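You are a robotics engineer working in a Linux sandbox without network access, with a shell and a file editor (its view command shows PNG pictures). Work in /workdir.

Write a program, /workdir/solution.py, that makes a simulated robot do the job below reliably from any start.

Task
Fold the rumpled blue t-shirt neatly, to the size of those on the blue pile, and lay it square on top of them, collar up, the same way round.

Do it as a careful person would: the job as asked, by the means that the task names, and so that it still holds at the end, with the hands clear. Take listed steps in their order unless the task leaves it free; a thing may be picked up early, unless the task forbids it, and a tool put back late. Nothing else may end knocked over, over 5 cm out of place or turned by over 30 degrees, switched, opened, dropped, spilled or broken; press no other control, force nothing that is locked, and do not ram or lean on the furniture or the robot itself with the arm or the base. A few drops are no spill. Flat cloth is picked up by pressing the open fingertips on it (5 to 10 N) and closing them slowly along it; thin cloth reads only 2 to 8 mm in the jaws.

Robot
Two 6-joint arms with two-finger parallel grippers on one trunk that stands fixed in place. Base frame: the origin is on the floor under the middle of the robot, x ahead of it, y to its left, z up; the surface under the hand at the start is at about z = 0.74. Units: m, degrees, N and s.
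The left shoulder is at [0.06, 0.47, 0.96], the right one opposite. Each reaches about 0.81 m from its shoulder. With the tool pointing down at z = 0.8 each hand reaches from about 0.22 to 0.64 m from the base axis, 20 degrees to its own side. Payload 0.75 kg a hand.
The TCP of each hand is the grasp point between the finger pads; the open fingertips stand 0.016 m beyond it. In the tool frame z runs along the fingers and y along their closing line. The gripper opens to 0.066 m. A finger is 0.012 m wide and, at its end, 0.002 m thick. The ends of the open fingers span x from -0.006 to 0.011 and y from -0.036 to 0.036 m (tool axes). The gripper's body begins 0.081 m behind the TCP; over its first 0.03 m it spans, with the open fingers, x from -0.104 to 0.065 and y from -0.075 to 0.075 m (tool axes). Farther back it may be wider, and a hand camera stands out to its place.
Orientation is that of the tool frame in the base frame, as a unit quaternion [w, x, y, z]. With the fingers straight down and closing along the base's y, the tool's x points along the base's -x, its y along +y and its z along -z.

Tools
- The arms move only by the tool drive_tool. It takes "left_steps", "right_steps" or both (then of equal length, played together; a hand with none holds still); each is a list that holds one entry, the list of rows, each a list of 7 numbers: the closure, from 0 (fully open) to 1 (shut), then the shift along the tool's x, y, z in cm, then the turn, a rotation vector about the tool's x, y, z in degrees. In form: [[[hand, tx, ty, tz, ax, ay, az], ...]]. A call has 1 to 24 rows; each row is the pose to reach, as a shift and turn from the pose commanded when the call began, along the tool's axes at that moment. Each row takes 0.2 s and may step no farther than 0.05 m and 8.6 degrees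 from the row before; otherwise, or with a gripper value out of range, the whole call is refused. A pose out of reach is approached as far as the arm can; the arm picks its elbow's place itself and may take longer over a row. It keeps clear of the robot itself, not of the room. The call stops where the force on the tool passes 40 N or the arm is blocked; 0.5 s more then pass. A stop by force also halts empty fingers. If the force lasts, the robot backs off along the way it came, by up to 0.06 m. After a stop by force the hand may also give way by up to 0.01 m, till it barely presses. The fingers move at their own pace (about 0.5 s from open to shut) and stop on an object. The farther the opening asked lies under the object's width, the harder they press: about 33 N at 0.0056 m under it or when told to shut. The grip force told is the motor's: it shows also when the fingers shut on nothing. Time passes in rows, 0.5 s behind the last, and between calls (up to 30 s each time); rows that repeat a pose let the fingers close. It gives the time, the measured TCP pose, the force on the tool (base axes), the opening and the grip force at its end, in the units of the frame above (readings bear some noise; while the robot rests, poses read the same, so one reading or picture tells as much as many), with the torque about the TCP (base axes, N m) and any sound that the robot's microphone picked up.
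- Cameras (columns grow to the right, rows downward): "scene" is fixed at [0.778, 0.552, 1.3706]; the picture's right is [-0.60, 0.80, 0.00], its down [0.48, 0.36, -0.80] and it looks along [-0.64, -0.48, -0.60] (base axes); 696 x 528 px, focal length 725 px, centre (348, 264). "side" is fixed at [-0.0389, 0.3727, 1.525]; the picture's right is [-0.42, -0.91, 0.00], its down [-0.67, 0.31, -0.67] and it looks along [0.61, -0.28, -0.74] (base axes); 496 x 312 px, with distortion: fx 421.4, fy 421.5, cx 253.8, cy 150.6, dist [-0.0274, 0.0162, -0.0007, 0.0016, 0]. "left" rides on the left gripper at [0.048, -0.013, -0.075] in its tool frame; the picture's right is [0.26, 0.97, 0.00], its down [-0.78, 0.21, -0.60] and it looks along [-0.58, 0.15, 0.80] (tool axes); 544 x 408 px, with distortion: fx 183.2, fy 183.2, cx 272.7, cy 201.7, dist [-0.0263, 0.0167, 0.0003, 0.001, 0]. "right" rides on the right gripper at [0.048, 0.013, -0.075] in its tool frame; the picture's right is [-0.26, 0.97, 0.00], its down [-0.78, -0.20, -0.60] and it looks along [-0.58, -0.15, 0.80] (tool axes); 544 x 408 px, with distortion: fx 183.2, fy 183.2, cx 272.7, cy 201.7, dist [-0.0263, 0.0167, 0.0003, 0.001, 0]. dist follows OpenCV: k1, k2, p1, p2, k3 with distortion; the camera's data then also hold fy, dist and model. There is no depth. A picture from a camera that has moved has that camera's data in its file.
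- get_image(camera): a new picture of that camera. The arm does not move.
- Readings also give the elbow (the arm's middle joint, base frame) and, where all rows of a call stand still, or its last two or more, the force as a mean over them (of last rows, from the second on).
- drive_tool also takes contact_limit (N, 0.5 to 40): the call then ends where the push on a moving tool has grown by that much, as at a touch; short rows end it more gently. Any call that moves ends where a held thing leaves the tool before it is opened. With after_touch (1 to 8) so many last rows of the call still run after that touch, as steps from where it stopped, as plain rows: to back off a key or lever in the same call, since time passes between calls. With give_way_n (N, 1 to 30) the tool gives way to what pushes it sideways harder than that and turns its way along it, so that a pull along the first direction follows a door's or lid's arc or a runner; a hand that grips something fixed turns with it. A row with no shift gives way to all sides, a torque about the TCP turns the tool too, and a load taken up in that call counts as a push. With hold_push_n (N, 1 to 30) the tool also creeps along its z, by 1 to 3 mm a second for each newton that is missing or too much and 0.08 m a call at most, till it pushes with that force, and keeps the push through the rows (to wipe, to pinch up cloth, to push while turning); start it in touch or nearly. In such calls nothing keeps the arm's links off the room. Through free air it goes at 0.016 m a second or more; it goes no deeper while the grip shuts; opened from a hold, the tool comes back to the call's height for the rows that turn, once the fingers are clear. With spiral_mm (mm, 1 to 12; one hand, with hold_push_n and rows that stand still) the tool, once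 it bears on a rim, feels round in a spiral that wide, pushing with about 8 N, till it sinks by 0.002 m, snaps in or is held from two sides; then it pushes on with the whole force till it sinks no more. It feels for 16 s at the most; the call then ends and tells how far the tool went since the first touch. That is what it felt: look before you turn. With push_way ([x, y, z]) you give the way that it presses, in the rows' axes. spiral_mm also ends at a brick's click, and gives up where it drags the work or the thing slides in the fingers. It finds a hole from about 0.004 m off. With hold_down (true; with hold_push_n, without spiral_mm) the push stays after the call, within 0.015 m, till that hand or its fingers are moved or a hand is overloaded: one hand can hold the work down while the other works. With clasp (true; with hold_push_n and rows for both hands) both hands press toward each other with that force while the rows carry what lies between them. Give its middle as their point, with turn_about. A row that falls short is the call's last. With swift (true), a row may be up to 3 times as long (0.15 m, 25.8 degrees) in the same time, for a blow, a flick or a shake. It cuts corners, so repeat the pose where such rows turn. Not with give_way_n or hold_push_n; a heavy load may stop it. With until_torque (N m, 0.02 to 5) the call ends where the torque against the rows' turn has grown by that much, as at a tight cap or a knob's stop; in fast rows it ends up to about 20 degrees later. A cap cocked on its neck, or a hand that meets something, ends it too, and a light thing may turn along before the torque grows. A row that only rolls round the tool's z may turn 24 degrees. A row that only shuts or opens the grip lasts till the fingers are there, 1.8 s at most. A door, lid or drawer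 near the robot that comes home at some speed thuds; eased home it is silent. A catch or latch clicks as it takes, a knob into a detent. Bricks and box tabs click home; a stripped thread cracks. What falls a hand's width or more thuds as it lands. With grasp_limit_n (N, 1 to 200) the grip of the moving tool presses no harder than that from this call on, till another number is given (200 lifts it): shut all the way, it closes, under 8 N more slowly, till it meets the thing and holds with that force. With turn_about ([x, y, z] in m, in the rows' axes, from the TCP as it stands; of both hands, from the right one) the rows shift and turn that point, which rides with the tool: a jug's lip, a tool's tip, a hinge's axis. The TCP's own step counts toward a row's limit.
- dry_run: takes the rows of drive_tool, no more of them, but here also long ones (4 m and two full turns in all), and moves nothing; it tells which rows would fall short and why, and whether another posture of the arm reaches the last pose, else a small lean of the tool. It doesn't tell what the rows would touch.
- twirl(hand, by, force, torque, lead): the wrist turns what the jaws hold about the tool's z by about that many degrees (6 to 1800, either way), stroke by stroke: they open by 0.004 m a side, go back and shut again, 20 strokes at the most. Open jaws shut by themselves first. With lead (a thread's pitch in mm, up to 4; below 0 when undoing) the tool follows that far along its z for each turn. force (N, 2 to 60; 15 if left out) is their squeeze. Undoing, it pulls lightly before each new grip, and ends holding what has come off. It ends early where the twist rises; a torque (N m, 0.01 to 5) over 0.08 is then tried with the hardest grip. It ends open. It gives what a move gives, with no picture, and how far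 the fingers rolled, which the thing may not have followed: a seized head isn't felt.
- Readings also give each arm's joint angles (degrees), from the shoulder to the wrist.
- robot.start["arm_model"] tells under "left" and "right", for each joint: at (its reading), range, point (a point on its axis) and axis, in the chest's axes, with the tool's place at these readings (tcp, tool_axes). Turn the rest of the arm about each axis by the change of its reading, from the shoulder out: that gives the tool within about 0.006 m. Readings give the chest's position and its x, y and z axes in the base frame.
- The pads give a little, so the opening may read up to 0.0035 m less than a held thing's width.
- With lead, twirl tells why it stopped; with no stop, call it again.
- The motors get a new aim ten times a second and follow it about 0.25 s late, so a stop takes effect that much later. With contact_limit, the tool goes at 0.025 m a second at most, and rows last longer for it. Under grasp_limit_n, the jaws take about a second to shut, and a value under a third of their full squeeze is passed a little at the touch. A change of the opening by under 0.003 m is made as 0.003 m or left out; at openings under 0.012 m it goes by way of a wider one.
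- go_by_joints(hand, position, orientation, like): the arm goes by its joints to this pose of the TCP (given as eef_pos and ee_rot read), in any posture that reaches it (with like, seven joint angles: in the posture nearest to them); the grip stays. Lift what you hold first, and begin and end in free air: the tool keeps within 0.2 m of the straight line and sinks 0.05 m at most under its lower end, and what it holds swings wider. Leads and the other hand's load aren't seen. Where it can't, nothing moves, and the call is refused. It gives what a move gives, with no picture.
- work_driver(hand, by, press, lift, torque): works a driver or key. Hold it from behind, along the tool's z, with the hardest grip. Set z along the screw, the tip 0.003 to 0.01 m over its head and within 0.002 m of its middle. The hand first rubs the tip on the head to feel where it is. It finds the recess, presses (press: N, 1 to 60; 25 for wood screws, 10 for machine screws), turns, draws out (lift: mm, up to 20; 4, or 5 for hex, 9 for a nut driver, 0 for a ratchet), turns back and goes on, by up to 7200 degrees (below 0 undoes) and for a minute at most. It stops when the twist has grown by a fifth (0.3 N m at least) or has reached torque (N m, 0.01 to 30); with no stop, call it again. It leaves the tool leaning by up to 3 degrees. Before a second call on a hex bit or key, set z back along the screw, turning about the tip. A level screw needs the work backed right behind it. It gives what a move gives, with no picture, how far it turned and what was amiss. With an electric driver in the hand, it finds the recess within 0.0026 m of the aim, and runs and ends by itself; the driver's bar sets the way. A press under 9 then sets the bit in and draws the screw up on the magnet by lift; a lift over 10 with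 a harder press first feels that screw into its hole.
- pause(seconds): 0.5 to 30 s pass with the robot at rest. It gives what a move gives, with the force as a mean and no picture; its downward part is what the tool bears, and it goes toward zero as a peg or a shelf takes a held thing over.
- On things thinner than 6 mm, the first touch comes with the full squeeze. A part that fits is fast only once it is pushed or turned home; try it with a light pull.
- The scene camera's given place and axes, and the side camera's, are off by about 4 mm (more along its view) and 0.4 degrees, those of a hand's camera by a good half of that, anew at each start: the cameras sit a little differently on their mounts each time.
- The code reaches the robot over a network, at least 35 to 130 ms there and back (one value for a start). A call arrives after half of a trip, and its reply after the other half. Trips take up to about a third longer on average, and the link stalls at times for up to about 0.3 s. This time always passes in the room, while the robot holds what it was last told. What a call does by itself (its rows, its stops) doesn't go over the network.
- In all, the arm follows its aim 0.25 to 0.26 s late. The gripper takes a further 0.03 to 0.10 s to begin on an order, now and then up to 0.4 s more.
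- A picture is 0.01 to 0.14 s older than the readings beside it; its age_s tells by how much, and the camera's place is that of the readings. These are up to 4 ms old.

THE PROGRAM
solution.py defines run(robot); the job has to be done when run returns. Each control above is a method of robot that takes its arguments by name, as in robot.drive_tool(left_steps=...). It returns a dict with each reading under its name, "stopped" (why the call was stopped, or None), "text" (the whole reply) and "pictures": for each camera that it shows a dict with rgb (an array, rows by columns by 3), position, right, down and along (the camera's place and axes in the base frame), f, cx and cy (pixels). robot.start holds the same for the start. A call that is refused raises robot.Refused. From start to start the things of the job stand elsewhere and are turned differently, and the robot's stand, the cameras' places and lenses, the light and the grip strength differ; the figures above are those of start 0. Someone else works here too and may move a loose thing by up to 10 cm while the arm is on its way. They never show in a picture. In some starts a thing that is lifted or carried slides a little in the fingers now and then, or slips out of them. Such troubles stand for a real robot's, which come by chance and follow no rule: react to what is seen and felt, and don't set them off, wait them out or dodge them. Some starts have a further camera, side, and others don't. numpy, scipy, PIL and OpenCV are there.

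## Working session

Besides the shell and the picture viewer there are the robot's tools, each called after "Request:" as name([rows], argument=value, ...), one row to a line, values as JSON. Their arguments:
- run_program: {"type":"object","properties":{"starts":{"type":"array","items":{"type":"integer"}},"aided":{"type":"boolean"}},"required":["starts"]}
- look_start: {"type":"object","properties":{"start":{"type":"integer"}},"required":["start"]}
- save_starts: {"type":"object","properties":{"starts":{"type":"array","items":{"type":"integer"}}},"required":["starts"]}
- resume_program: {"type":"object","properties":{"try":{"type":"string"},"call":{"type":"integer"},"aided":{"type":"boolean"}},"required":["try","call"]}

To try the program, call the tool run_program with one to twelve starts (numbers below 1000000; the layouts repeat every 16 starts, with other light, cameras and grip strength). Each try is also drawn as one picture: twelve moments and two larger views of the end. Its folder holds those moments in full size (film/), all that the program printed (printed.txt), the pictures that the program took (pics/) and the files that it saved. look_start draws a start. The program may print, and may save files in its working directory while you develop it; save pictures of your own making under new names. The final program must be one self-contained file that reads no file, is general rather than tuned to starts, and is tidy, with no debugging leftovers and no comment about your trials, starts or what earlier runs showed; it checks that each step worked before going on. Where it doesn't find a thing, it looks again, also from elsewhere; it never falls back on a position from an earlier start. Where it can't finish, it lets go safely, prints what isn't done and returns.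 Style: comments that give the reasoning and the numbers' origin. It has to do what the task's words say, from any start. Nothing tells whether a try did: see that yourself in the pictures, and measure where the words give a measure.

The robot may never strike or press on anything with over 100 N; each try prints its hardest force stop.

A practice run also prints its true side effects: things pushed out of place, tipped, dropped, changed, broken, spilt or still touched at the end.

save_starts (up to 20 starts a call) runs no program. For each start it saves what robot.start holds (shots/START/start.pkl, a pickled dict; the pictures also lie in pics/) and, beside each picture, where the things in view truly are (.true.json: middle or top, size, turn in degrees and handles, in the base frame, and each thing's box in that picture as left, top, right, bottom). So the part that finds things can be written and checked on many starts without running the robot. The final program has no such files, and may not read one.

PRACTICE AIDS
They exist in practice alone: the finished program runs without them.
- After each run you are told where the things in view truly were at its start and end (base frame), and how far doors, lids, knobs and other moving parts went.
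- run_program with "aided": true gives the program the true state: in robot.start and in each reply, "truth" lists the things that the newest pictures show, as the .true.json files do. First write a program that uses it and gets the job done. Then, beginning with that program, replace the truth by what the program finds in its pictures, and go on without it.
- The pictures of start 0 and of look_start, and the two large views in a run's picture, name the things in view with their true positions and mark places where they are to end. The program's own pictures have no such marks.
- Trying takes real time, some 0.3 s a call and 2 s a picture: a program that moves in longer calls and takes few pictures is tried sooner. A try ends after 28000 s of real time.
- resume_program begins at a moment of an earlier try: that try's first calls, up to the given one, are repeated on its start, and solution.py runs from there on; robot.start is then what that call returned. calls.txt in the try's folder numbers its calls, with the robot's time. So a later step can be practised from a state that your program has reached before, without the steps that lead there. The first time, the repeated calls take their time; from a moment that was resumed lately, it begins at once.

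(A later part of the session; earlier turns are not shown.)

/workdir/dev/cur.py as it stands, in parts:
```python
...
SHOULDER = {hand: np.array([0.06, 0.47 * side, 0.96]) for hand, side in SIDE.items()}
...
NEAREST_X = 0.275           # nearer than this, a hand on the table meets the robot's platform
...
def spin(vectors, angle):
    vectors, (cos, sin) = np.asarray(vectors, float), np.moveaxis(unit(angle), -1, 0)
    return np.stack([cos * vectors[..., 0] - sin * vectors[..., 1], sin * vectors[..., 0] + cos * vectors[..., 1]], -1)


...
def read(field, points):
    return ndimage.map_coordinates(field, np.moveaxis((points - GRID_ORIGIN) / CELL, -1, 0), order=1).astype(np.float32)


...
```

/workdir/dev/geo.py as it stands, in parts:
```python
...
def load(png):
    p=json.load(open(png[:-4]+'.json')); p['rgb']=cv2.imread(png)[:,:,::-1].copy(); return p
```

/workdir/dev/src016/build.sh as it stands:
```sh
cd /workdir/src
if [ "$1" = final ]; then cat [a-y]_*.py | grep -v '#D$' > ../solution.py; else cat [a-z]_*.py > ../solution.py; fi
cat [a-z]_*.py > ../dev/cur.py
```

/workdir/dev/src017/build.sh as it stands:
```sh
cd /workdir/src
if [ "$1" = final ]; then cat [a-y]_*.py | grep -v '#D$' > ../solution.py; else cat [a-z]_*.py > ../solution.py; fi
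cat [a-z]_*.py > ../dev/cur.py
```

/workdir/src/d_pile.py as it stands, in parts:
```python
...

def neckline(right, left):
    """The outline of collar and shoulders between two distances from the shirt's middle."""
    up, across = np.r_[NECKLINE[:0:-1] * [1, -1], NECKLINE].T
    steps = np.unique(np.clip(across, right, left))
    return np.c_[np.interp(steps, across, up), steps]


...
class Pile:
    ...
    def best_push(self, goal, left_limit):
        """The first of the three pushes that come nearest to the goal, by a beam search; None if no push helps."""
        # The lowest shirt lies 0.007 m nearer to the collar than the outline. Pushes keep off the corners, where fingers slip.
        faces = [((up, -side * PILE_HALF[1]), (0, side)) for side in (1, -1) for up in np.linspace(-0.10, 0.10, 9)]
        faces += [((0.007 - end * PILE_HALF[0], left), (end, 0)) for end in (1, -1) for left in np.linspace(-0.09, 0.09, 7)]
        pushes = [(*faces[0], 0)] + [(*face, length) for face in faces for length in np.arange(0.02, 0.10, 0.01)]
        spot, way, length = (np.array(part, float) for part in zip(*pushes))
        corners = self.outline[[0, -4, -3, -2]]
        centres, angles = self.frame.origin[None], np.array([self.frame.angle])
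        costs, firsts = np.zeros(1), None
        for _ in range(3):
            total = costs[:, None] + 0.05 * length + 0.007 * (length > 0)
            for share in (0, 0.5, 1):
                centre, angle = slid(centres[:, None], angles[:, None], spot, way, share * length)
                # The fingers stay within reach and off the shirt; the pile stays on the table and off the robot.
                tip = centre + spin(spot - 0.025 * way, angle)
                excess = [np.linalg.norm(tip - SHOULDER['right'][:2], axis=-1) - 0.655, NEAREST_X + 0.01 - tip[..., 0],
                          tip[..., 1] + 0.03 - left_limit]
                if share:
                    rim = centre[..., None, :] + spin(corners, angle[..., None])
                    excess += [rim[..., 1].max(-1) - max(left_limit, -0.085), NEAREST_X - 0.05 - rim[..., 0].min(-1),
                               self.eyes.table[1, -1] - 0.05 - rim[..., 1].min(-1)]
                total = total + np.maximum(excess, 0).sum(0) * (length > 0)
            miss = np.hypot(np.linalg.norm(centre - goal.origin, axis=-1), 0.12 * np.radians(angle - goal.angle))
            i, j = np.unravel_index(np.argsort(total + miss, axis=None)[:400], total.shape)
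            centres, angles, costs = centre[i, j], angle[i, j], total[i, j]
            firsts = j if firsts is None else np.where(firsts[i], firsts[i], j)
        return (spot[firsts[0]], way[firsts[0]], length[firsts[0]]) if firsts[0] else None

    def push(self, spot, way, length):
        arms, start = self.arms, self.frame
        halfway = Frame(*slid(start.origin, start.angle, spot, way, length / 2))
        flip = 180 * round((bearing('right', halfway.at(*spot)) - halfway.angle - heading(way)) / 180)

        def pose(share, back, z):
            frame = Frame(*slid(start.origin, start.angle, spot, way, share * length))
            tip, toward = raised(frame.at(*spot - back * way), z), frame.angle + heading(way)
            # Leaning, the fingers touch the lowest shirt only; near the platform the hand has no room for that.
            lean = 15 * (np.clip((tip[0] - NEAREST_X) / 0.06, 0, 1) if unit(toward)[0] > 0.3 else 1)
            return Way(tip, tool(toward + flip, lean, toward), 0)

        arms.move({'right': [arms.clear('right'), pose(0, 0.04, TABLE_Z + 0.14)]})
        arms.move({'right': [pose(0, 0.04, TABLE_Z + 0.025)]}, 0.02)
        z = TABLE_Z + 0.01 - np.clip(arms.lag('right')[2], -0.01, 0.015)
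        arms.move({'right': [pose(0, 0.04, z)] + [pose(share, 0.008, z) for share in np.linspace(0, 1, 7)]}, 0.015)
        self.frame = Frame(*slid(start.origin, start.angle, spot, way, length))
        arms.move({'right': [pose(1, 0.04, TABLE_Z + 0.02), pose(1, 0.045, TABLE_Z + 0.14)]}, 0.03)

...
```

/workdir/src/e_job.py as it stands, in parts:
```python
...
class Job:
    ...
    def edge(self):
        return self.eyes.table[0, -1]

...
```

View /workdir/dev/v.png

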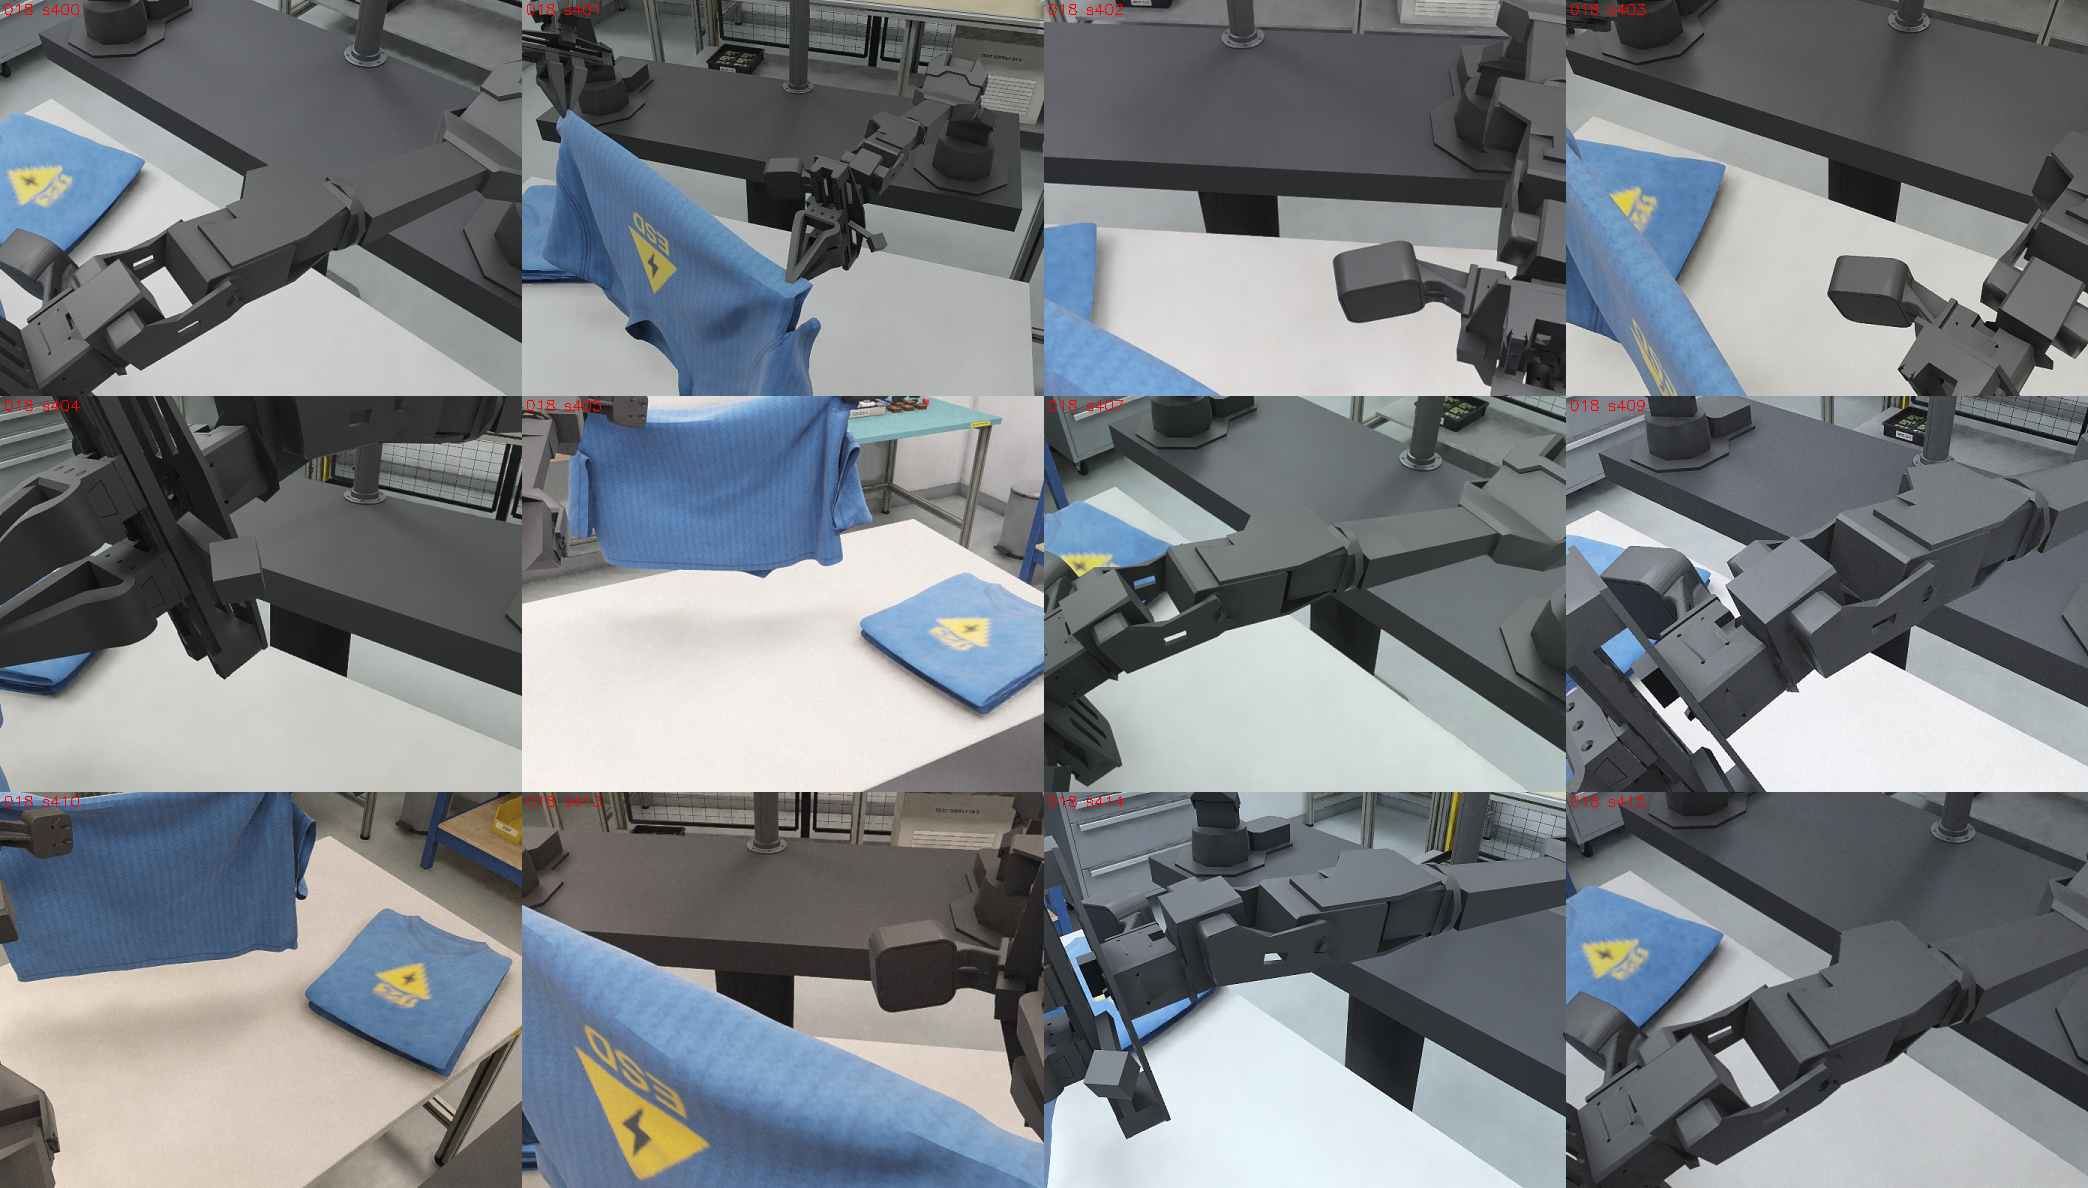

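```bash
cd /workdir && for s in 404 414; do echo == $s; grep -n -B14 -A12 "SETBACK" runs/018_start$s/dbg.txt | cut -c1-220 | head -60; done; grep -c SETBACK runs/018*/dbg.txt; grep -h -E "^push" runs/018*/dbg.txt | wc -l
```

```text
== 404
145-[75 push t=117.4 real=1042]  
146-    r [ 0.67  -0.343  0.842] off [ -8.  -3. -38.] F[-2. -2. -6.] w0.0 
147-[76 look t=120.2 real=1046]  
148-    r [ 0.36  -0.142  1.075] off [ -0.  -2. -25.] F[-0.  0. -5.] w0.0 
149-[78 look t=121.6 real=1048]  
150-    r [ 0.445 -0.144  1.174] off [-5. -4. -6.] F[-11. -10. -11.] w0.0 
151-pile [ 0.459 -0.363] -56.701 score 0.80385
152-push (array([ 0.184, -0.09 ]), array([-1.,  0.]), 0.06) goal [ 0.447 -0.305] -79.0 limit -0.078
153-[80 push t=125.6 real=1053]  
154-    r [ 0.503 -0.595  0.872] off [-4.  5. -8.] F[-13.   5.  -0.] w0.0 
155-[81 push t=127.3 real=1056]  
156-    r [ 0.508 -0.598  0.762] off [ 2.  2. -3.] F[ 4. -1.  2.] w0.0 
157-[82 push t=130.2 real=1059]  stopped in row 12 (right hand): the force on the tool passed its limit
158-    r [ 0.442 -0.562  0.744] off [ 54. -47.  -9.] F[-9.  4.  3.] w0.0 
159:SETBACK stopped in row 12 (right hand): the force on the tool passed its limit at 40 N (the readings are from after the stop); the commanded pose is now the measured one
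160-[83 release t=132.0 real=1061]  
161-    r [ 0.439 -0.566  0.842] off [ -3.  -4. -17.] F[-1.  0. -6.] w0.0299 
162-[84 look t=132.8 real=1062] go_by_joints 
163-    l [0.452 0.299 1.197] off [ 2. -1. -3.] F[-2.  1. -3.] w0.0 
164-    r [ 0.44  -0.563  0.843] off [ -3.  -1. -15.] F[10. -4. -4.] w0.0299 
165-[85 look t=136.2 real=1067]  
166-    l [0.364 0.327 1.123] off [ 4. -3. -7.] F[11. -6.  7.] w0.0 
167-    r [ 0.362 -0.14   1.094] off [ 2.  0. -6.] F[-10. -10.  -9.] w0.0 
168-[88 look t=137.8 real=1070]  
169-    l [0.451 0.302 1.198] off [ 1.  2. -2.] F[-11.   6. -11.] w0.0 
170-    r [ 0.445 -0.138  1.172] off [-5.  2. -8.] F[-11. -10. -10.] w0.0 
171-pile [ 0.456 -0.342] -61.201 score 0.8584979
== 414
129-[66 push t=103.1 real=1056]  
130-    r [ 0.43  -0.154  0.852] off [ -4.  -7. -28.] F[-1. -1. -6.] w0.0 
131-[67 look t=105.7 real=1059]  
132-    r [ 0.362 -0.137  1.077] off [  2.   3. -23.] F[-1. -1. -7.] w0.0 
133-[69 look t=107.3 real=1062]  
134-    r [ 0.449 -0.139  1.172] off [-1.  1. -8.] F[-5. -4. -5.] w0.0 
135-pile [ 0.499 -0.369] -49.853 score 0.8659109
136-push (array([ 0.184, -0.09 ]), array([-1.,  0.]), 0.07999999999999999) goal [ 0.465 -0.305] -79.0 limit -0.116
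137-[71 push t=111.3 real=1068]  
138-    r [ 0.569 -0.597  0.873] off [-5.  1. -7.] F[-21.   7.  -2.] w0.0 
139-[72 push t=113.1 real=1069]  
140-    r [ 0.572 -0.598  0.763] off [-2.  0. -2.] F[ 5. -2.  3.] w0.0 
141-[73 push t=115.9 real=1074]  stopped in row 12 (right hand): the force on the tool passed its limit
142-    r [ 0.491 -0.567  0.744] off [ 75. -63.  -8.] F[-12.   4.   3.] w0.0 
143:SETBACK stopped in row 12 (right hand): the force on the tool passed its limit at 40 N (the readings are from after the stop); the commanded pose is now the measured one
144-[74 release t=118.5 real=1076]  
145-    r [ 0.485 -0.566  0.838] off [ -5.   1. -20.] F[-2.  1. -5.] w0.03 
146-[75 look t=119.2 real=1077] go_by_joints 
147-    l [0.451 0.3   1.195] off [ 1. -0. -5.] F[-1.  2. -2.] w0.0 
148-    r [ 0.484 -0.566  0.84 ] off [ -7.   1. -19.] F[-0. -0. -5.] w0.03 
149-[76 look t=122.4 real=1082]  
150-    l [0.364 0.327 1.123] off [ 4. -3. -7.] F[ 9. -5.  5.] w0.0 
151-    r [ 0.359 -0.142  1.094] off [-1. -2. -6.] F[ -9. -10.  -8.] w0.0 
152-[79 look t=123.9 real=1085]  
153-    l [0.446 0.302 1.196] off [-4.  2. -4.] F[-9.  5. -9.] w0.0 
154-    r [ 0.447 -0.14   1.173] off [-3.  0. -7.] F[-12. -10. -12.] w0.0 
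155-pile [ 0.485 -0.339] -56.853 score 0.87533814
runs/018_start400/dbg.txt:0
runs/018_start401/dbg.txt:0
runs/018_start402/dbg.txt:0
runs/018_start403/dbg.txt:0
runs/018_start404/dbg.txt:1
runs/018_start405/dbg.txt:2
runs/018_start407/dbg.txt:0
runs/018_start409/dbg.txt:2
runs/018_start410/dbg.txt:0
runs/018_start413/dbg.txt:4
runs/018_start414/dbg.txt:1
runs/018_start415/dbg.txt:0
127
```

```bash
cd /workdir && python - <<'EOF'
import pickle,glob,numpy as np,collections
for d in sorted(glob.glob('runs/018_*')):
    lg=pickle.load(open(d+'/log.pkl','rb'))
    mx=collections.defaultdict(float)
    for n,name,r,a in lg:
        for h in('left','right'):
            if h+'_contact_force' in r: mx[name+' '+h[0]]=max(mx[name+' '+h[0]],np.linalg.norm(r[h+'_contact_force']))
    print(d[-3:],len(lg),{k:round(v) for k,v in mx.items() if v>24})
import re
tot=collections.defaultdict(float)
for d in sorted(glob.glob('runs/018_*')):
    p=0
    for m in re.finditer(r'\[(\d+) (\S+) t=(\S+) real=(\d+)',open(d+'/dbg.txt').read()):
        tot[m[2]]+=(int(m[4])-p)/12; p=int(m[4])
    print(d[-3:],p,m[3],end='; ')
print(); print({k:round(v) for k,v in tot.items()})
EOF
nproc; uptime
```

```text
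400 199 {}
401 207 {'release l': 26, 'fold_in_half l': 24, 'hang_by_foot l': 24, 'lay_on_pile l': 24}
402 231 {}
403 215 {}
404 254 {'hang_by_foot l': 26, 'lay_on_pile l': 25}
405 218 {'push r': 25}
407 208 {'hang_by_foot l': 24, 'lay_on_pile l': 25}
409 233 {'hang_by_foot r': 25}
410 207 {}
413 284 {'spread_out l': 26, 'push r': 25, 'hang_by_foot l': 24, 'hang_by_foot r': 24, 'lay_on_pile l': 25}
414 229 {'fold_in_half r': 24, 'push r': 25}
415 207 {}
400 2875 307.7; 401 2842 324.8; 402 2906 348.8; 403 2759 325.6; 404 3082 369.7; 405 2873 331.9; 407 2640 301.2; 409 2976 348.5; 410 2723 305.6; 413 3327 420.7; 414 3019 339.0; 415 2777 318.0; 
{'look': 195, 'pinch': 292, 'shut': 593, 'spread_out': 219, 'release': 157, 'fold_in_half': 298, 'push': 409, 'hang_by_foot': 302, 'lay_on_pile': 435}
2
 12:43:29 up 14:21,  0 users,  load average: 0.02, 0.19, 0.12
```

```bash
cd /workdir && for d in runs/01[678]_*; do n=$(grep -c "^foot" $d/dbg.txt); if [ $n -ge 2 ]; then echo $d; grep -E "^(foot|pack)" $d/dbg.txt | awk '/^foot/{print prev; print; getline; print; next}{prev=$0}' | cut -c1-260; fi; done; cat dev/psim.py
```

```text
runs/016_start212
pack foot [0.282 0.269] 0.5 0.9155612 front [0.66  0.277] 0.0 0.47566265 False [0.346, 0.353, 0.352, 0.353, 0.35] print [-0.193  0.012]
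foot {'left': 0.008, 'right': 0.008} {'left': array([0.296, 0.479]), 'right': array([0.296, 0.059])}
pack foot [0.278 0.157] -1.0 0.87504536 front [0.67  0.162] 0.0 0.7002706 True [0.38, 0.388, 0.392, 0.392, 0.384] print [-0.203  0.   ]
pack foot [0.282 0.269] 0.5 0.9155612 front [0.66  0.277] 0.0 0.47566265 False [0.346, 0.353, 0.352, 0.353, 0.35] print [-0.193  0.012]
foot {'left': 0.02911482056567815, 'right': 0.03311482056567815} {'left': array([0.319, 0.372]), 'right': array([ 0.319, -0.048])}
pack foot [0.31  0.156] -0.5 0.8978105 front [0.673 0.138] -5.0 0.7461756 True [0.375, 0.373, 0.367, 0.355, 0.343] print [-0.202  0.001]
runs/016_start215
pack foot [0.298 0.269] 2.5 0.91329324 front [0.655 0.266] -1.5 0.49582943 False [0.351, 0.354, 0.35, 0.355, 0.353] print [-0.205  0.001]
foot {'left': 0.008, 'right': 0.008} {'left': array([0.3  , 0.479]), 'right': array([0.316, 0.059])}
pack foot [0.294 0.159] 0.0 0.91487783 front [0.663 0.145] -3.0 0.64239347 True [0.381, 0.374, 0.368, 0.363, 0.357] print [-0.202  0.   ]
pack foot [0.298 0.269] 2.5 0.91329324 front [0.655 0.266] -1.5 0.49582943 False [0.351, 0.354, 0.35, 0.355, 0.353] print [-0.205  0.001]
foot {'left': 0.03135032921663027, 'right': 0.008} {'left': array([0.326, 0.373]), 'right': array([ 0.304, -0.047])}
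pack foot [0.306 0.157] 0.0 0.94193506 front [0.662 0.163] 1.5 0.6417947 True [0.348, 0.352, 0.356, 0.36, 0.36] print [-0.201  0.   ]
runs/017_start307
pack foot [0.292 0.274] -1.5 0.9115567 front [0.656 0.269] -2.0 0.5750052 collar [0.629 0.249] -10.0 0.032421615 axis -1.5 False [0.354, 0.354, 0.353, 0.351, 0.353] print [-0.2    0.006]
foot {'left': 0.008, 'right': 0.008} {'left': array([0.306, 0.484]), 'right': array([0.296, 0.064])}
pack foot [0.282 0.159] -2.0 0.93252784 front [0.656 0.149] 0.0 0.58344865 collar [0.656 0.153] -1.0 0.85331047 axis -0.974 True [0.37, 0.37, 0.376, 0.376, 0.373] print [-0.205  0.001]
pack foot [0.292 0.274] -1.5 0.9115567 front [0.656 0.269] -2.0 0.5750052 collar [0.629 0.249] -10.0 0.032421615 axis -1.5 False [0.354, 0.354, 0.353, 0.351, 0.353] print [-0.2    0.006]
foot {'left': 0.018524166888315756, 'right': 0.021519567288861667} {'left': array([0.309, 0.369]), 'right': array([ 0.301, -0.051])}
pack foot [0.284 0.155] -2.5 0.93514144 front [0.656 0.155] -0.5 0.6294652 collar [0.656 0.153] 0.0 0.8853551 axis -0.246 True [0.363, 0.366, 0.372, 0.377, 0.375] print [-0.204  0.002]
runs/017_start308
pack foot [0.296 0.274] 0.0 0.89634705 front [0.653 0.266] -5.0 0.51798004 collar [0.625 0.247] -13.0 0.07690581 axis 0.0 False [0.348, 0.352, 0.356, 0.352, 0.35] print [-0.206  0.012]
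foot {'left': 0.008, 'right': 0.008} {'left': array([0.31 , 0.484]), 'right': array([0.308, 0.064])}
pack foot [0.294 0.192] 1.0 0.81660914 front [0.672 0.162] 0.0 0.545422 collar [0.674 0.178] 0.0 0.7214987 axis -2.017 True [0.384, 0.387, 0.383, 0.374, 0.371] print [-0.208 -0.015]
pack foot [0.296 0.274] 0.0 0.89634705 front [0.653 0.266] -5.0 0.51798004 collar [0.625 0.247] -13.0 0.07690581 axis 0.0 False [0.348, 0.352, 0.356, 0.352, 0.35] print [-0.206  0.012]
foot {'left': 0.032545272136817176, 'right': 0.020186522541034917} {'left': array([0.331, 0.4  ]), 'right': array([ 0.316, -0.019])}
pack foot [0.294 0.147] 1.0 0.85069245 front [0.648 0.155] 4.5 0.5265813 collar [0.664 0.156] 2.0 0.66898984 axis 1.371 True [0.367, 0.369, 0.368, 0.371, 0.369] print [-0.207 -0.01 ]
runs/017_start310
pack foot [0.298 0.274] 2.0 0.9520547 front [0.674 0.256] -3.0 0.33737165 collar [0.647 0.243] -9.5 0.09400937 axis 2.0 False [0.355, 0.353, 0.352, 0.353, 0.352] print [-0.198  0.001]
foot {'left': 0.008, 'right': 0.008} {'left': array([0.298, 0.484]), 'right': array([0.316, 0.064])}
pack foot [0.292 0.158] 0.0 0.941498 front [0.659 0.127] -5.5 0.58937943 collar [0.667 0.132] -6.5 0.89100844 axis -4.052 True [0.394, 0.385, 0.375, 0.367, 0.36] print [-0.202 -0.001]
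pack foot [0.298 0.274] 2.0 0.9520547 front [0.674 0.256] -3.0 0.33737165 collar [0.647 0.243] -9.5 0.09400937 axis 2.0 False [0.355, 0.353, 0.352, 0.353, 0.352] print [-0.198  0.001]
foot {'left': 0.04274828001556113, 'right': 0.008936814099932626} {'left': array([0.332, 0.366]), 'right': array([ 0.302, -0.053])}
pack foot [0.314 0.16 ] -1.0 0.9063405 front [0.664 0.132] -5.5 0.5467905 collar [0.676 0.135] -2.5 0.8274772 axis -3.894 True [0.372, 0.371, 0.362, 0.356, 0.355] print [-0.207  0.002]
runs/017_start314
pack foot [0.34  0.228] 6.5 0.86378807 front [0.676 0.224] -2.5 0.495741 collar [0.652 0.213] -6.5 0.34557196 axis 6.5 False [0.352, 0.357, 0.354, 0.352, 0.358] print [-0.228 -0.003]
foot {'left': 0.008, 'right': 0.008} {'left': array([0.325, 0.437]), 'right': array([0.367, 0.019])}
pack foot [0.312 0.137] 0.5 0.8968538 front [0.671 0.106] -6.5 0.6898508 collar [0.677 0.109] -6.0 0.88247573 axis -4.42 True [0.384, 0.377, 0.367, 0.348, 0.348] print [-0.207  0.003]
pack foot [0.34  0.228] 6.5 0.86378807 front [0.676 0.224] -2.5 0.495741 collar [0.652 0.213] -6.5 0.34557196 axis 6.5 False [0.352, 0.357, 0.354, 0.352, 0.358] print [-0.228 -0.003]
foot {'left': 0.043742558550440284, 'right': 0.008} {'left': array([0.354, 0.345]), 'right': array([ 0.321, -0.074])}
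pack foot [0.338 0.135] -1.5 0.8946454 front [0.681 0.118] -3.0 0.6875084 collar [0.695 0.122] -1.5 0.86877275 axis -2.064 True [0.363, 0.361, 0.356, 0.357, 0.358] print [-0.215 -0.001]
runs/017_start315
pack foot [0.292 0.271] 1.0 0.83412236 front [0.648 0.261] -6.5 0.5890961 collar [0.62  0.241] -10.5 0.15172358 axis 1.0 False [0.356, 0.346, 0.358, 0.354, 0.352] print [-0.205  0.011]
foot {'left': 0.008, 'right': 0.008} {'left': array([0.294, 0.481]), 'right': array([0.306, 0.062])}
pack foot [0.296 0.161] -1.0 0.87537736 front [0.682 0.149] -2.5 0.6335585 collar [0.67  0.126] -4.5 0.7766566 axis -5.398 True [0.395, 0.386, 0.375, 0.366, 0.359] print [-0.193  0.013]
pack foot [0.292 0.271] 1.0 0.83412236 front [0.648 0.261] -6.5 0.5890961 collar [0.62  0.241] -10.5 0.15172358 axis 1.0 False [0.356, 0.346, 0.358, 0.354, 0.352] print [-0.205  0.011]
foot {'left': 0.04352785567721167, 'right': 0.00800074422882973} {'left': array([0.341, 0.368]), 'right': array([ 0.301, -0.051])}
pack foot [0.308 0.161] 0.0 0.8741181 front [0.682 0.179] 2.0 0.475059 collar [0.673 0.156] 2.0 0.87741095 axis -0.743 True [0.364, 0.367, 0.367, 0.363, 0.358] print [-0.196  0.006]
runs/017_start316
pack foot [0.33  0.225] 1.0 0.8639401 front [0.674 0.212] -6.0 0.4344081 collar [0.645 0.194] -14.0 0.23278354 axis 1.0 False [0.356, 0.352, 0.356, 0.354, 0.346] print [-0.226  0.008]
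foot {'left': 0.008, 'right': 0.008} {'left': array([0.332, 0.435]), 'right': array([0.35 , 0.015])}
pack foot [0.31  0.129] -1.5 0.89826053 front [0.669 0.112] -5.5 0.6209742 collar [0.659 0.098] -2.0 0.830809 axis -5.168 True [0.37, 0.357, 0.353, 0.342, 0.336] print [-0.191  0.016]
pack foot [0.33  0.225] 1.0 0.8639401 front [0.674 0.212] -6.0 0.4344081 collar [0.645 0.194] -14.0 0.23278354 axis 1.0 False [0.356, 0.352, 0.356, 0.354, 0.346] print [-0.226  0.008]
foot {'left': 0.04202801428317093, 'right': 0.008} {'left': array([0.351, 0.337]), 'right': array([ 0.313, -0.082])}
pack foot [0.326 0.133] -1.0 0.8939129 front [0.668 0.145] -0.5 0.60541475 collar [0.671 0.131] 1.5 0.6570178 axis -0.318 True [0.342, 0.343, 0.343, 0.346, 0.348] print [-0.202  0.014]
runs/017_start318
pack foot [0.33  0.227] 3.5 0.9289151 front [0.681 0.213] -4.0 0.42834252 collar [0.657 0.221] -12.0 0.19580492 axis 3.5 False [0.352, 0.354, 0.355, 0.353, 0.351] print [-0.22  -0.003]
foot {'left': 0.008, 'right': 0.008} {'left': array([0.328, 0.437]), 'right': array([0.354, 0.018])}
pack foot [0.312 0.134] 1.0 0.92557734 front [0.676 0.11 ] -4.5 0.78529537 collar [0.682 0.111] -6.0 0.8670631 axis -3.567 True [0.386, 0.382, 0.374, 0.359, 0.354] print [-0.207  0.002]
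pack foot [0.33  0.227] 3.5 0.9289151 front [0.681 0.213] -4.0 0.42834252 collar [0.657 0.221] -12.0 0.19580492 axis 3.5 False [0.352, 0.354, 0.355, 0.353, 0.351] print [-0.22  -0.003]
foot {'left': 0.039872031459798334, 'right': 0.008} {'left': array([0.35 , 0.342]), 'right': array([ 0.324, -0.077])}
pack foot [0.326 0.133] 0.0 0.88636196 front [0.682 0.129] -0.5 0.7676176 collar [0.692 0.128] 0.0 0.8873607 axis -0.64 True [0.362, 0.366, 0.366, 0.363, 0.358] print [-0.212 -0.001]
runs/018_start404
pack foot [0.293 0.255] 0.0 0.9401208 front [0.647 0.261] -0.5 0.48490325 collar [0.621 0.282] 7.5 0.109901346 axis 0.0 False [0.347, 0.355, 0.355, 0.355, 0.353] print [-0.219  0.013]
foot {'left': 0.008, 'right': 0.008} {'left': array([0.308, 0.465]), 'right': array([0.302, 0.045])}
pack foot [0.36  0.258] -25.0 0.96564937 front [0.693 0.135] -20.5 0.77893096 collar [0.693 0.131] -23.0 0.8901919 axis -20.798 True [0.34, 0.348, 0.357, 0.368, 0.373] print [-0.205  0.004]
pack foot [0.293 0.255] 0.0 0.9401208 front [0.647 0.261] -0.5 0.48490325 collar [0.621 0.282] 7.5 0.109901346 axis 0.0 False [0.347, 0.355, 0.355, 0.355, 0.353] print [-0.219  0.013]
foot {'left': 0.008, 'right': 0.04133915447418512} {'left': array([0.458, 0.445]), 'right': array([0.309, 0.052])}
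pack foot [0.372 0.252] -25.5 0.9393396 front [0.672 0.103] -26.5 0.7971795 collar [0.702 0.109] -24.5 0.5892072 axis -25.5 False [0.356, 0.351, 0.355, 0.353, 0.352] print [-0.221 -0.001]
runs/018_start413
pack foot [0.347 0.205] 2.0 0.8472333 front [0.664 0.211] -2.5 0.46175775 collar [0.655 0.23 ] 4.5 0.60201544 axis 4.653 True [0.293, 0.305, 0.31, 0.31, 0.32] print [-0.206  0.01 ]
foot {'left': 0.008, 'right': 0.03409620280598429} {'left': array([0.353, 0.416]), 'right': array([ 0.387, -0.002])}
pack foot [0.388 0.226] -25.5 0.8820249 front [0.675 0.073] -29.5 0.68280965 collar [0.704 0.076] -29.5 0.4437562 axis -25.5 False [0.354, 0.355, 0.355, 0.351, 0.359] print [-0.232  0.   ]
pack foot [0.347 0.205] 2.0 0.8472333 front [0.664 0.211] -2.5 0.46175775 collar [0.655 0.23 ] 4.5 0.60201544 axis 4.653 True [0.293, 0.305, 0.31, 0.31, 0.32] print [-0.206  0.01 ]
foot {'left': 0.008, 'right': 0.008} {'left': array([0.486, 0.412]), 'right': array([0.3  , 0.035])}
pack foot [0.38  0.235] -25.0 0.8653402 front [0.662 0.082] -29.0 0.7454135 collar [0.681 0.074] -37.0 0.24149215 axis -25.0 False [0.356, 0.353, 0.355, 0.354, 0.358] print [-0.234 -0.006]
exec(open('/workdir/dev/nv.py').read())
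rng=np.random.default_rng(0)
class Ey: table={(1,-1):-0.5}
for home,edge,ymin in (((0.46,-0.29),0.24,-0.5),((0.46,-0.346),0.24,-0.55),((0.508,-0.347),0.285,-0.55),((0.505,-0.295),0.285,-0.5)):
  for rep in range(3):
    Ey.table={(1,-1):ymin}; P=Pile(None,Ey); P.frame=Frame(home,1); out=[]
    for goal,lim in ((Frame([0.35+0.4*edge,-0.305],-79),-0.08 if edge<0.26 else -0.126),(Frame(home,1),np.inf)):
        n=0; mx=0
        while n<9 and not P.is_at(goal):
            p=P.best_push(goal,lim)
            if not p: break
            c,a=slid(P.frame.origin,P.frame.angle,p[0],p[1],p[2]+rng.normal(0,0.005)); mx=max(mx,abs(a-P.frame.angle)); P.frame=Frame(c+rng.normal(0,0.005,2),a+rng.normal(0,2.5)); n+=1
        out.append((n,round(mx),(P.frame.origin-goal.origin).round(3),round(P.frame.angle-goal.angle)))
    print(home,out)
```

```bash
cd /workdir && cp -r src dev/src018 && python - <<'EOF'
import re
p='src/d_pile.py'; s=open(p).read()
s=s.replace("""                # The fingers stay within reach and off the shirt; the pile stays on the table and off the robot.
                tip = centre + spin(spot - 0.025 * way, angle)
                excess = [np.linalg.norm(tip - SHOULDER['right'][:2], axis=-1) - 0.655, NEAREST_X + 0.01 - tip[..., 0],
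                          tip[..., 1] + 0.03 - left_limit]
""","""                # The fingers stay within reach, off the shirt and over the table, as they could catch on its edge.
                # The pile stays on the table and off the robot.
                tip = centre + spin(spot - RUN_UP * way, angle)
                excess = [np.linalg.norm(tip - SHOULDER['right'][:2], axis=-1) - 0.665, NEAREST_X - tip[..., 0],
                          tip[..., 1] + 0.02 - left_limit, 3 * (self.eyes.table[1, -1] + 0.005 - tip[..., 1])]
""")
s=s.replace("pose(0, 0.04,","pose(0, RUN_UP,").replace("pose(1, 0.04,","pose(1, RUN_UP,").replace("pose(1, 0.045,","pose(1, RUN_UP + 0.005,")
s=s.replace("""def neckline(right, left):""","""RUN_UP = 0.04       # the fingers come down so far before the pile, more than the errors of its place and theirs


def neckline(right, left):""",1)
open(p,'w').write(s)
EOF
bash src/build.sh; sed -i 's/for rep in range(3)/for rep in range(6)/' dev/psim.py; python dev/psim.py; grep -h -E "^push \(" runs/018*/dbg.txt | sed 's/goal.*limit//' | awk '{print}' | sed -E 's/, 0\.0[0-9]+\)/)/; s/ -0\.[0-9]+$/ out/' | sort | uniq -c | sort -rn | head -30
```

```text
(0.46, -0.29) [(3, 34, array([ 0.001, -0.007]), 4), (5, 26, array([-0.006,  0.002]), -3)]
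(0.46, -0.29) [(3, 30, array([ 0.011, -0.007]), 8), (3, 27, array([ 0.007, -0.005]), -4)]
(0.46, -0.29) [(3, 34, array([-0.002, -0.001]), 0), (4, 36, array([ 0.005, -0.   ]), -3)]
(0.46, -0.29) [(5, 36, array([ 0.004, -0.006]), 1), (4, 31, array([0.012, 0.018]), 2)]
(0.46, -0.29) [(3, 35, array([ 0.004, -0.026]), -3), (3, 36, array([-0.002, -0.016]), -6)]
(0.46, -0.29) [(3, 34, array([ 0.006, -0.024]), -2), (4, 35, array([0.013, 0.002]), 3)]
(0.46, -0.346) [(5, 32, array([-0.004, -0.005]), 5), (4, 37, array([-0.002, -0.003]), -5)]
(0.46, -0.346) [(7, 35, array([ 0.007, -0.006]), -1), (4, 32, array([0.017, 0.005]), 1)]
(0.46, -0.346) [(5, 34, array([ 0.002, -0.004]), 3), (2, 35, array([ 0.013, -0.011]), -4)]
(0.46, -0.346) [(5, 29, array([ 0.007, -0.014]), 2), (4, 38, array([-0.01 , -0.006]), 3)]
(0.46, -0.346) [(6, 36, array([-0.008,  0.012]), -1), (4, 33, array([0.014, 0.007]), 2)]
(0.46, -0.346) [(4, 34, array([ 0.005, -0.019]), 4), (4, 33, array([-0.006, -0.004]), -2)]
(0.508, -0.347) [(4, 38, array([ 0.003, -0.019]), 5), (2, 33, array([ 0.003, -0.01 ]), -7)]
(0.508, -0.347) [(5, 30, array([-0.007,  0.014]), -3), (3, 33, array([ 0.002, -0.015]), 0)]
(0.508, -0.347) [(8, 26, array([0.008, 0.002]), 7), (2, 36, array([ 0.014, -0.014]), -1)]
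(0.508, -0.347) [(4, 25, array([0.005, 0.002]), 2), (2, 38, array([ 0.009, -0.001]), -3)]
(0.508, -0.347) [(4, 26, array([-0.005, -0.015]), 1), (2, 37, array([0.001, 0.005]), -5)]
(0.508, -0.347) [(5, 35, array([0.   , 0.007]), -2), (4, 30, array([-0.017,  0.003]), -2)]
(0.505, -0.295) [(4, 29, array([-0.009, -0.009]), 0), (7, 19, array([0.003, 0.004]), 0)]
(0.505, -0.295) [(5, 34, array([-0.012, -0.009]), 2), (5, 26, array([ 0.006, -0.   ]), -4)]
(0.505, -0.295) [(4, 29, array([0.004, 0.001]), 3), (4, 21, array([0.001, 0.002]), -5)]
(0.505, -0.295) [(5, 28, array([ 0.004, -0.02 ]), -4), (5, 36, array([ 0.009, -0.004]), -3)]
(0.505, -0.295) [(5, 27, array([ 0.013, -0.018]), -2), (4, 34, array([ 0.013, -0.009]), 1)]
(0.505, -0.295) [(4, 32, array([ 0.017, -0.026]), 2), (5, 36, array([-0.  ,  0.01]), -6)]
     19 push (array([ 0.184, -0.09 ]), array([-1.,  0.]))  out
     15 push (array([0.1  , 0.137]), array([ 0., -1.]))  out
     14 push (array([ 0.1  , -0.137]), array([0., 1.]))  inf
     11 push (array([-0.1  ,  0.137]), array([ 0., -1.]))  inf
      8 push (array([-0.1  , -0.137]), array([0., 1.]))  out
      4 push (array([ 0.   , -0.137]), array([0., 1.]))  inf
      3 push (array([0.075, 0.137]), array([ 0., -1.]))  out
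      3 push (array([-0.17,  0.09]), array([1., 0.]))  out
      3 push (array([ 0.075, -0.137]), array([0., 1.]))  inf
      3 push (array([ 0.05 , -0.137]), array([0., 1.]))  inf
      2 push (array([0.05 , 0.137]), array([ 0., -1.]))  out
      2 push (array([-0.17, -0.09]), array([1., 0.]))  inf
      2 push (array([-0.025, -0.137]), array([0., 1.]))  out
      2 push (array([ 0.184, -0.09 ]), array([-1.,  0.]))  inf
      2 push (array([ 0.025, -0.137]), array([0., 1.]))  out
      2 push (array([ 0.   , -0.137]), array([0., 1.]))  out
      1 push (array([0.184, 0.06 ]), array([-1.,  0.]))  inf
      1 push (array([0.   , 0.137]), array([ 0., -1.]))  out
      1 push (array([-0.17, -0.06]), array([1., 0.]))  inf
      1 push (array([-0.17, -0.03]), array([1., 0.]))  inf
      1 push (array([-0.1  , -0.137]), array([0., 1.]))  inf
      1 push (array([-0.075, -0.137]), array([0., 1.]))  out
      1 push (array([-0.075,  0.137]), array([ 0., -1.]))  inf
      1 push (array([-0.05 , -0.137]), array([0., 1.]))  inf
      1 push (array([-0.025,  0.137]), array([ 0., -1.]))  inf
      1 push (array([ 0.05 , -0.137]), array([0., 1.]))  out
```

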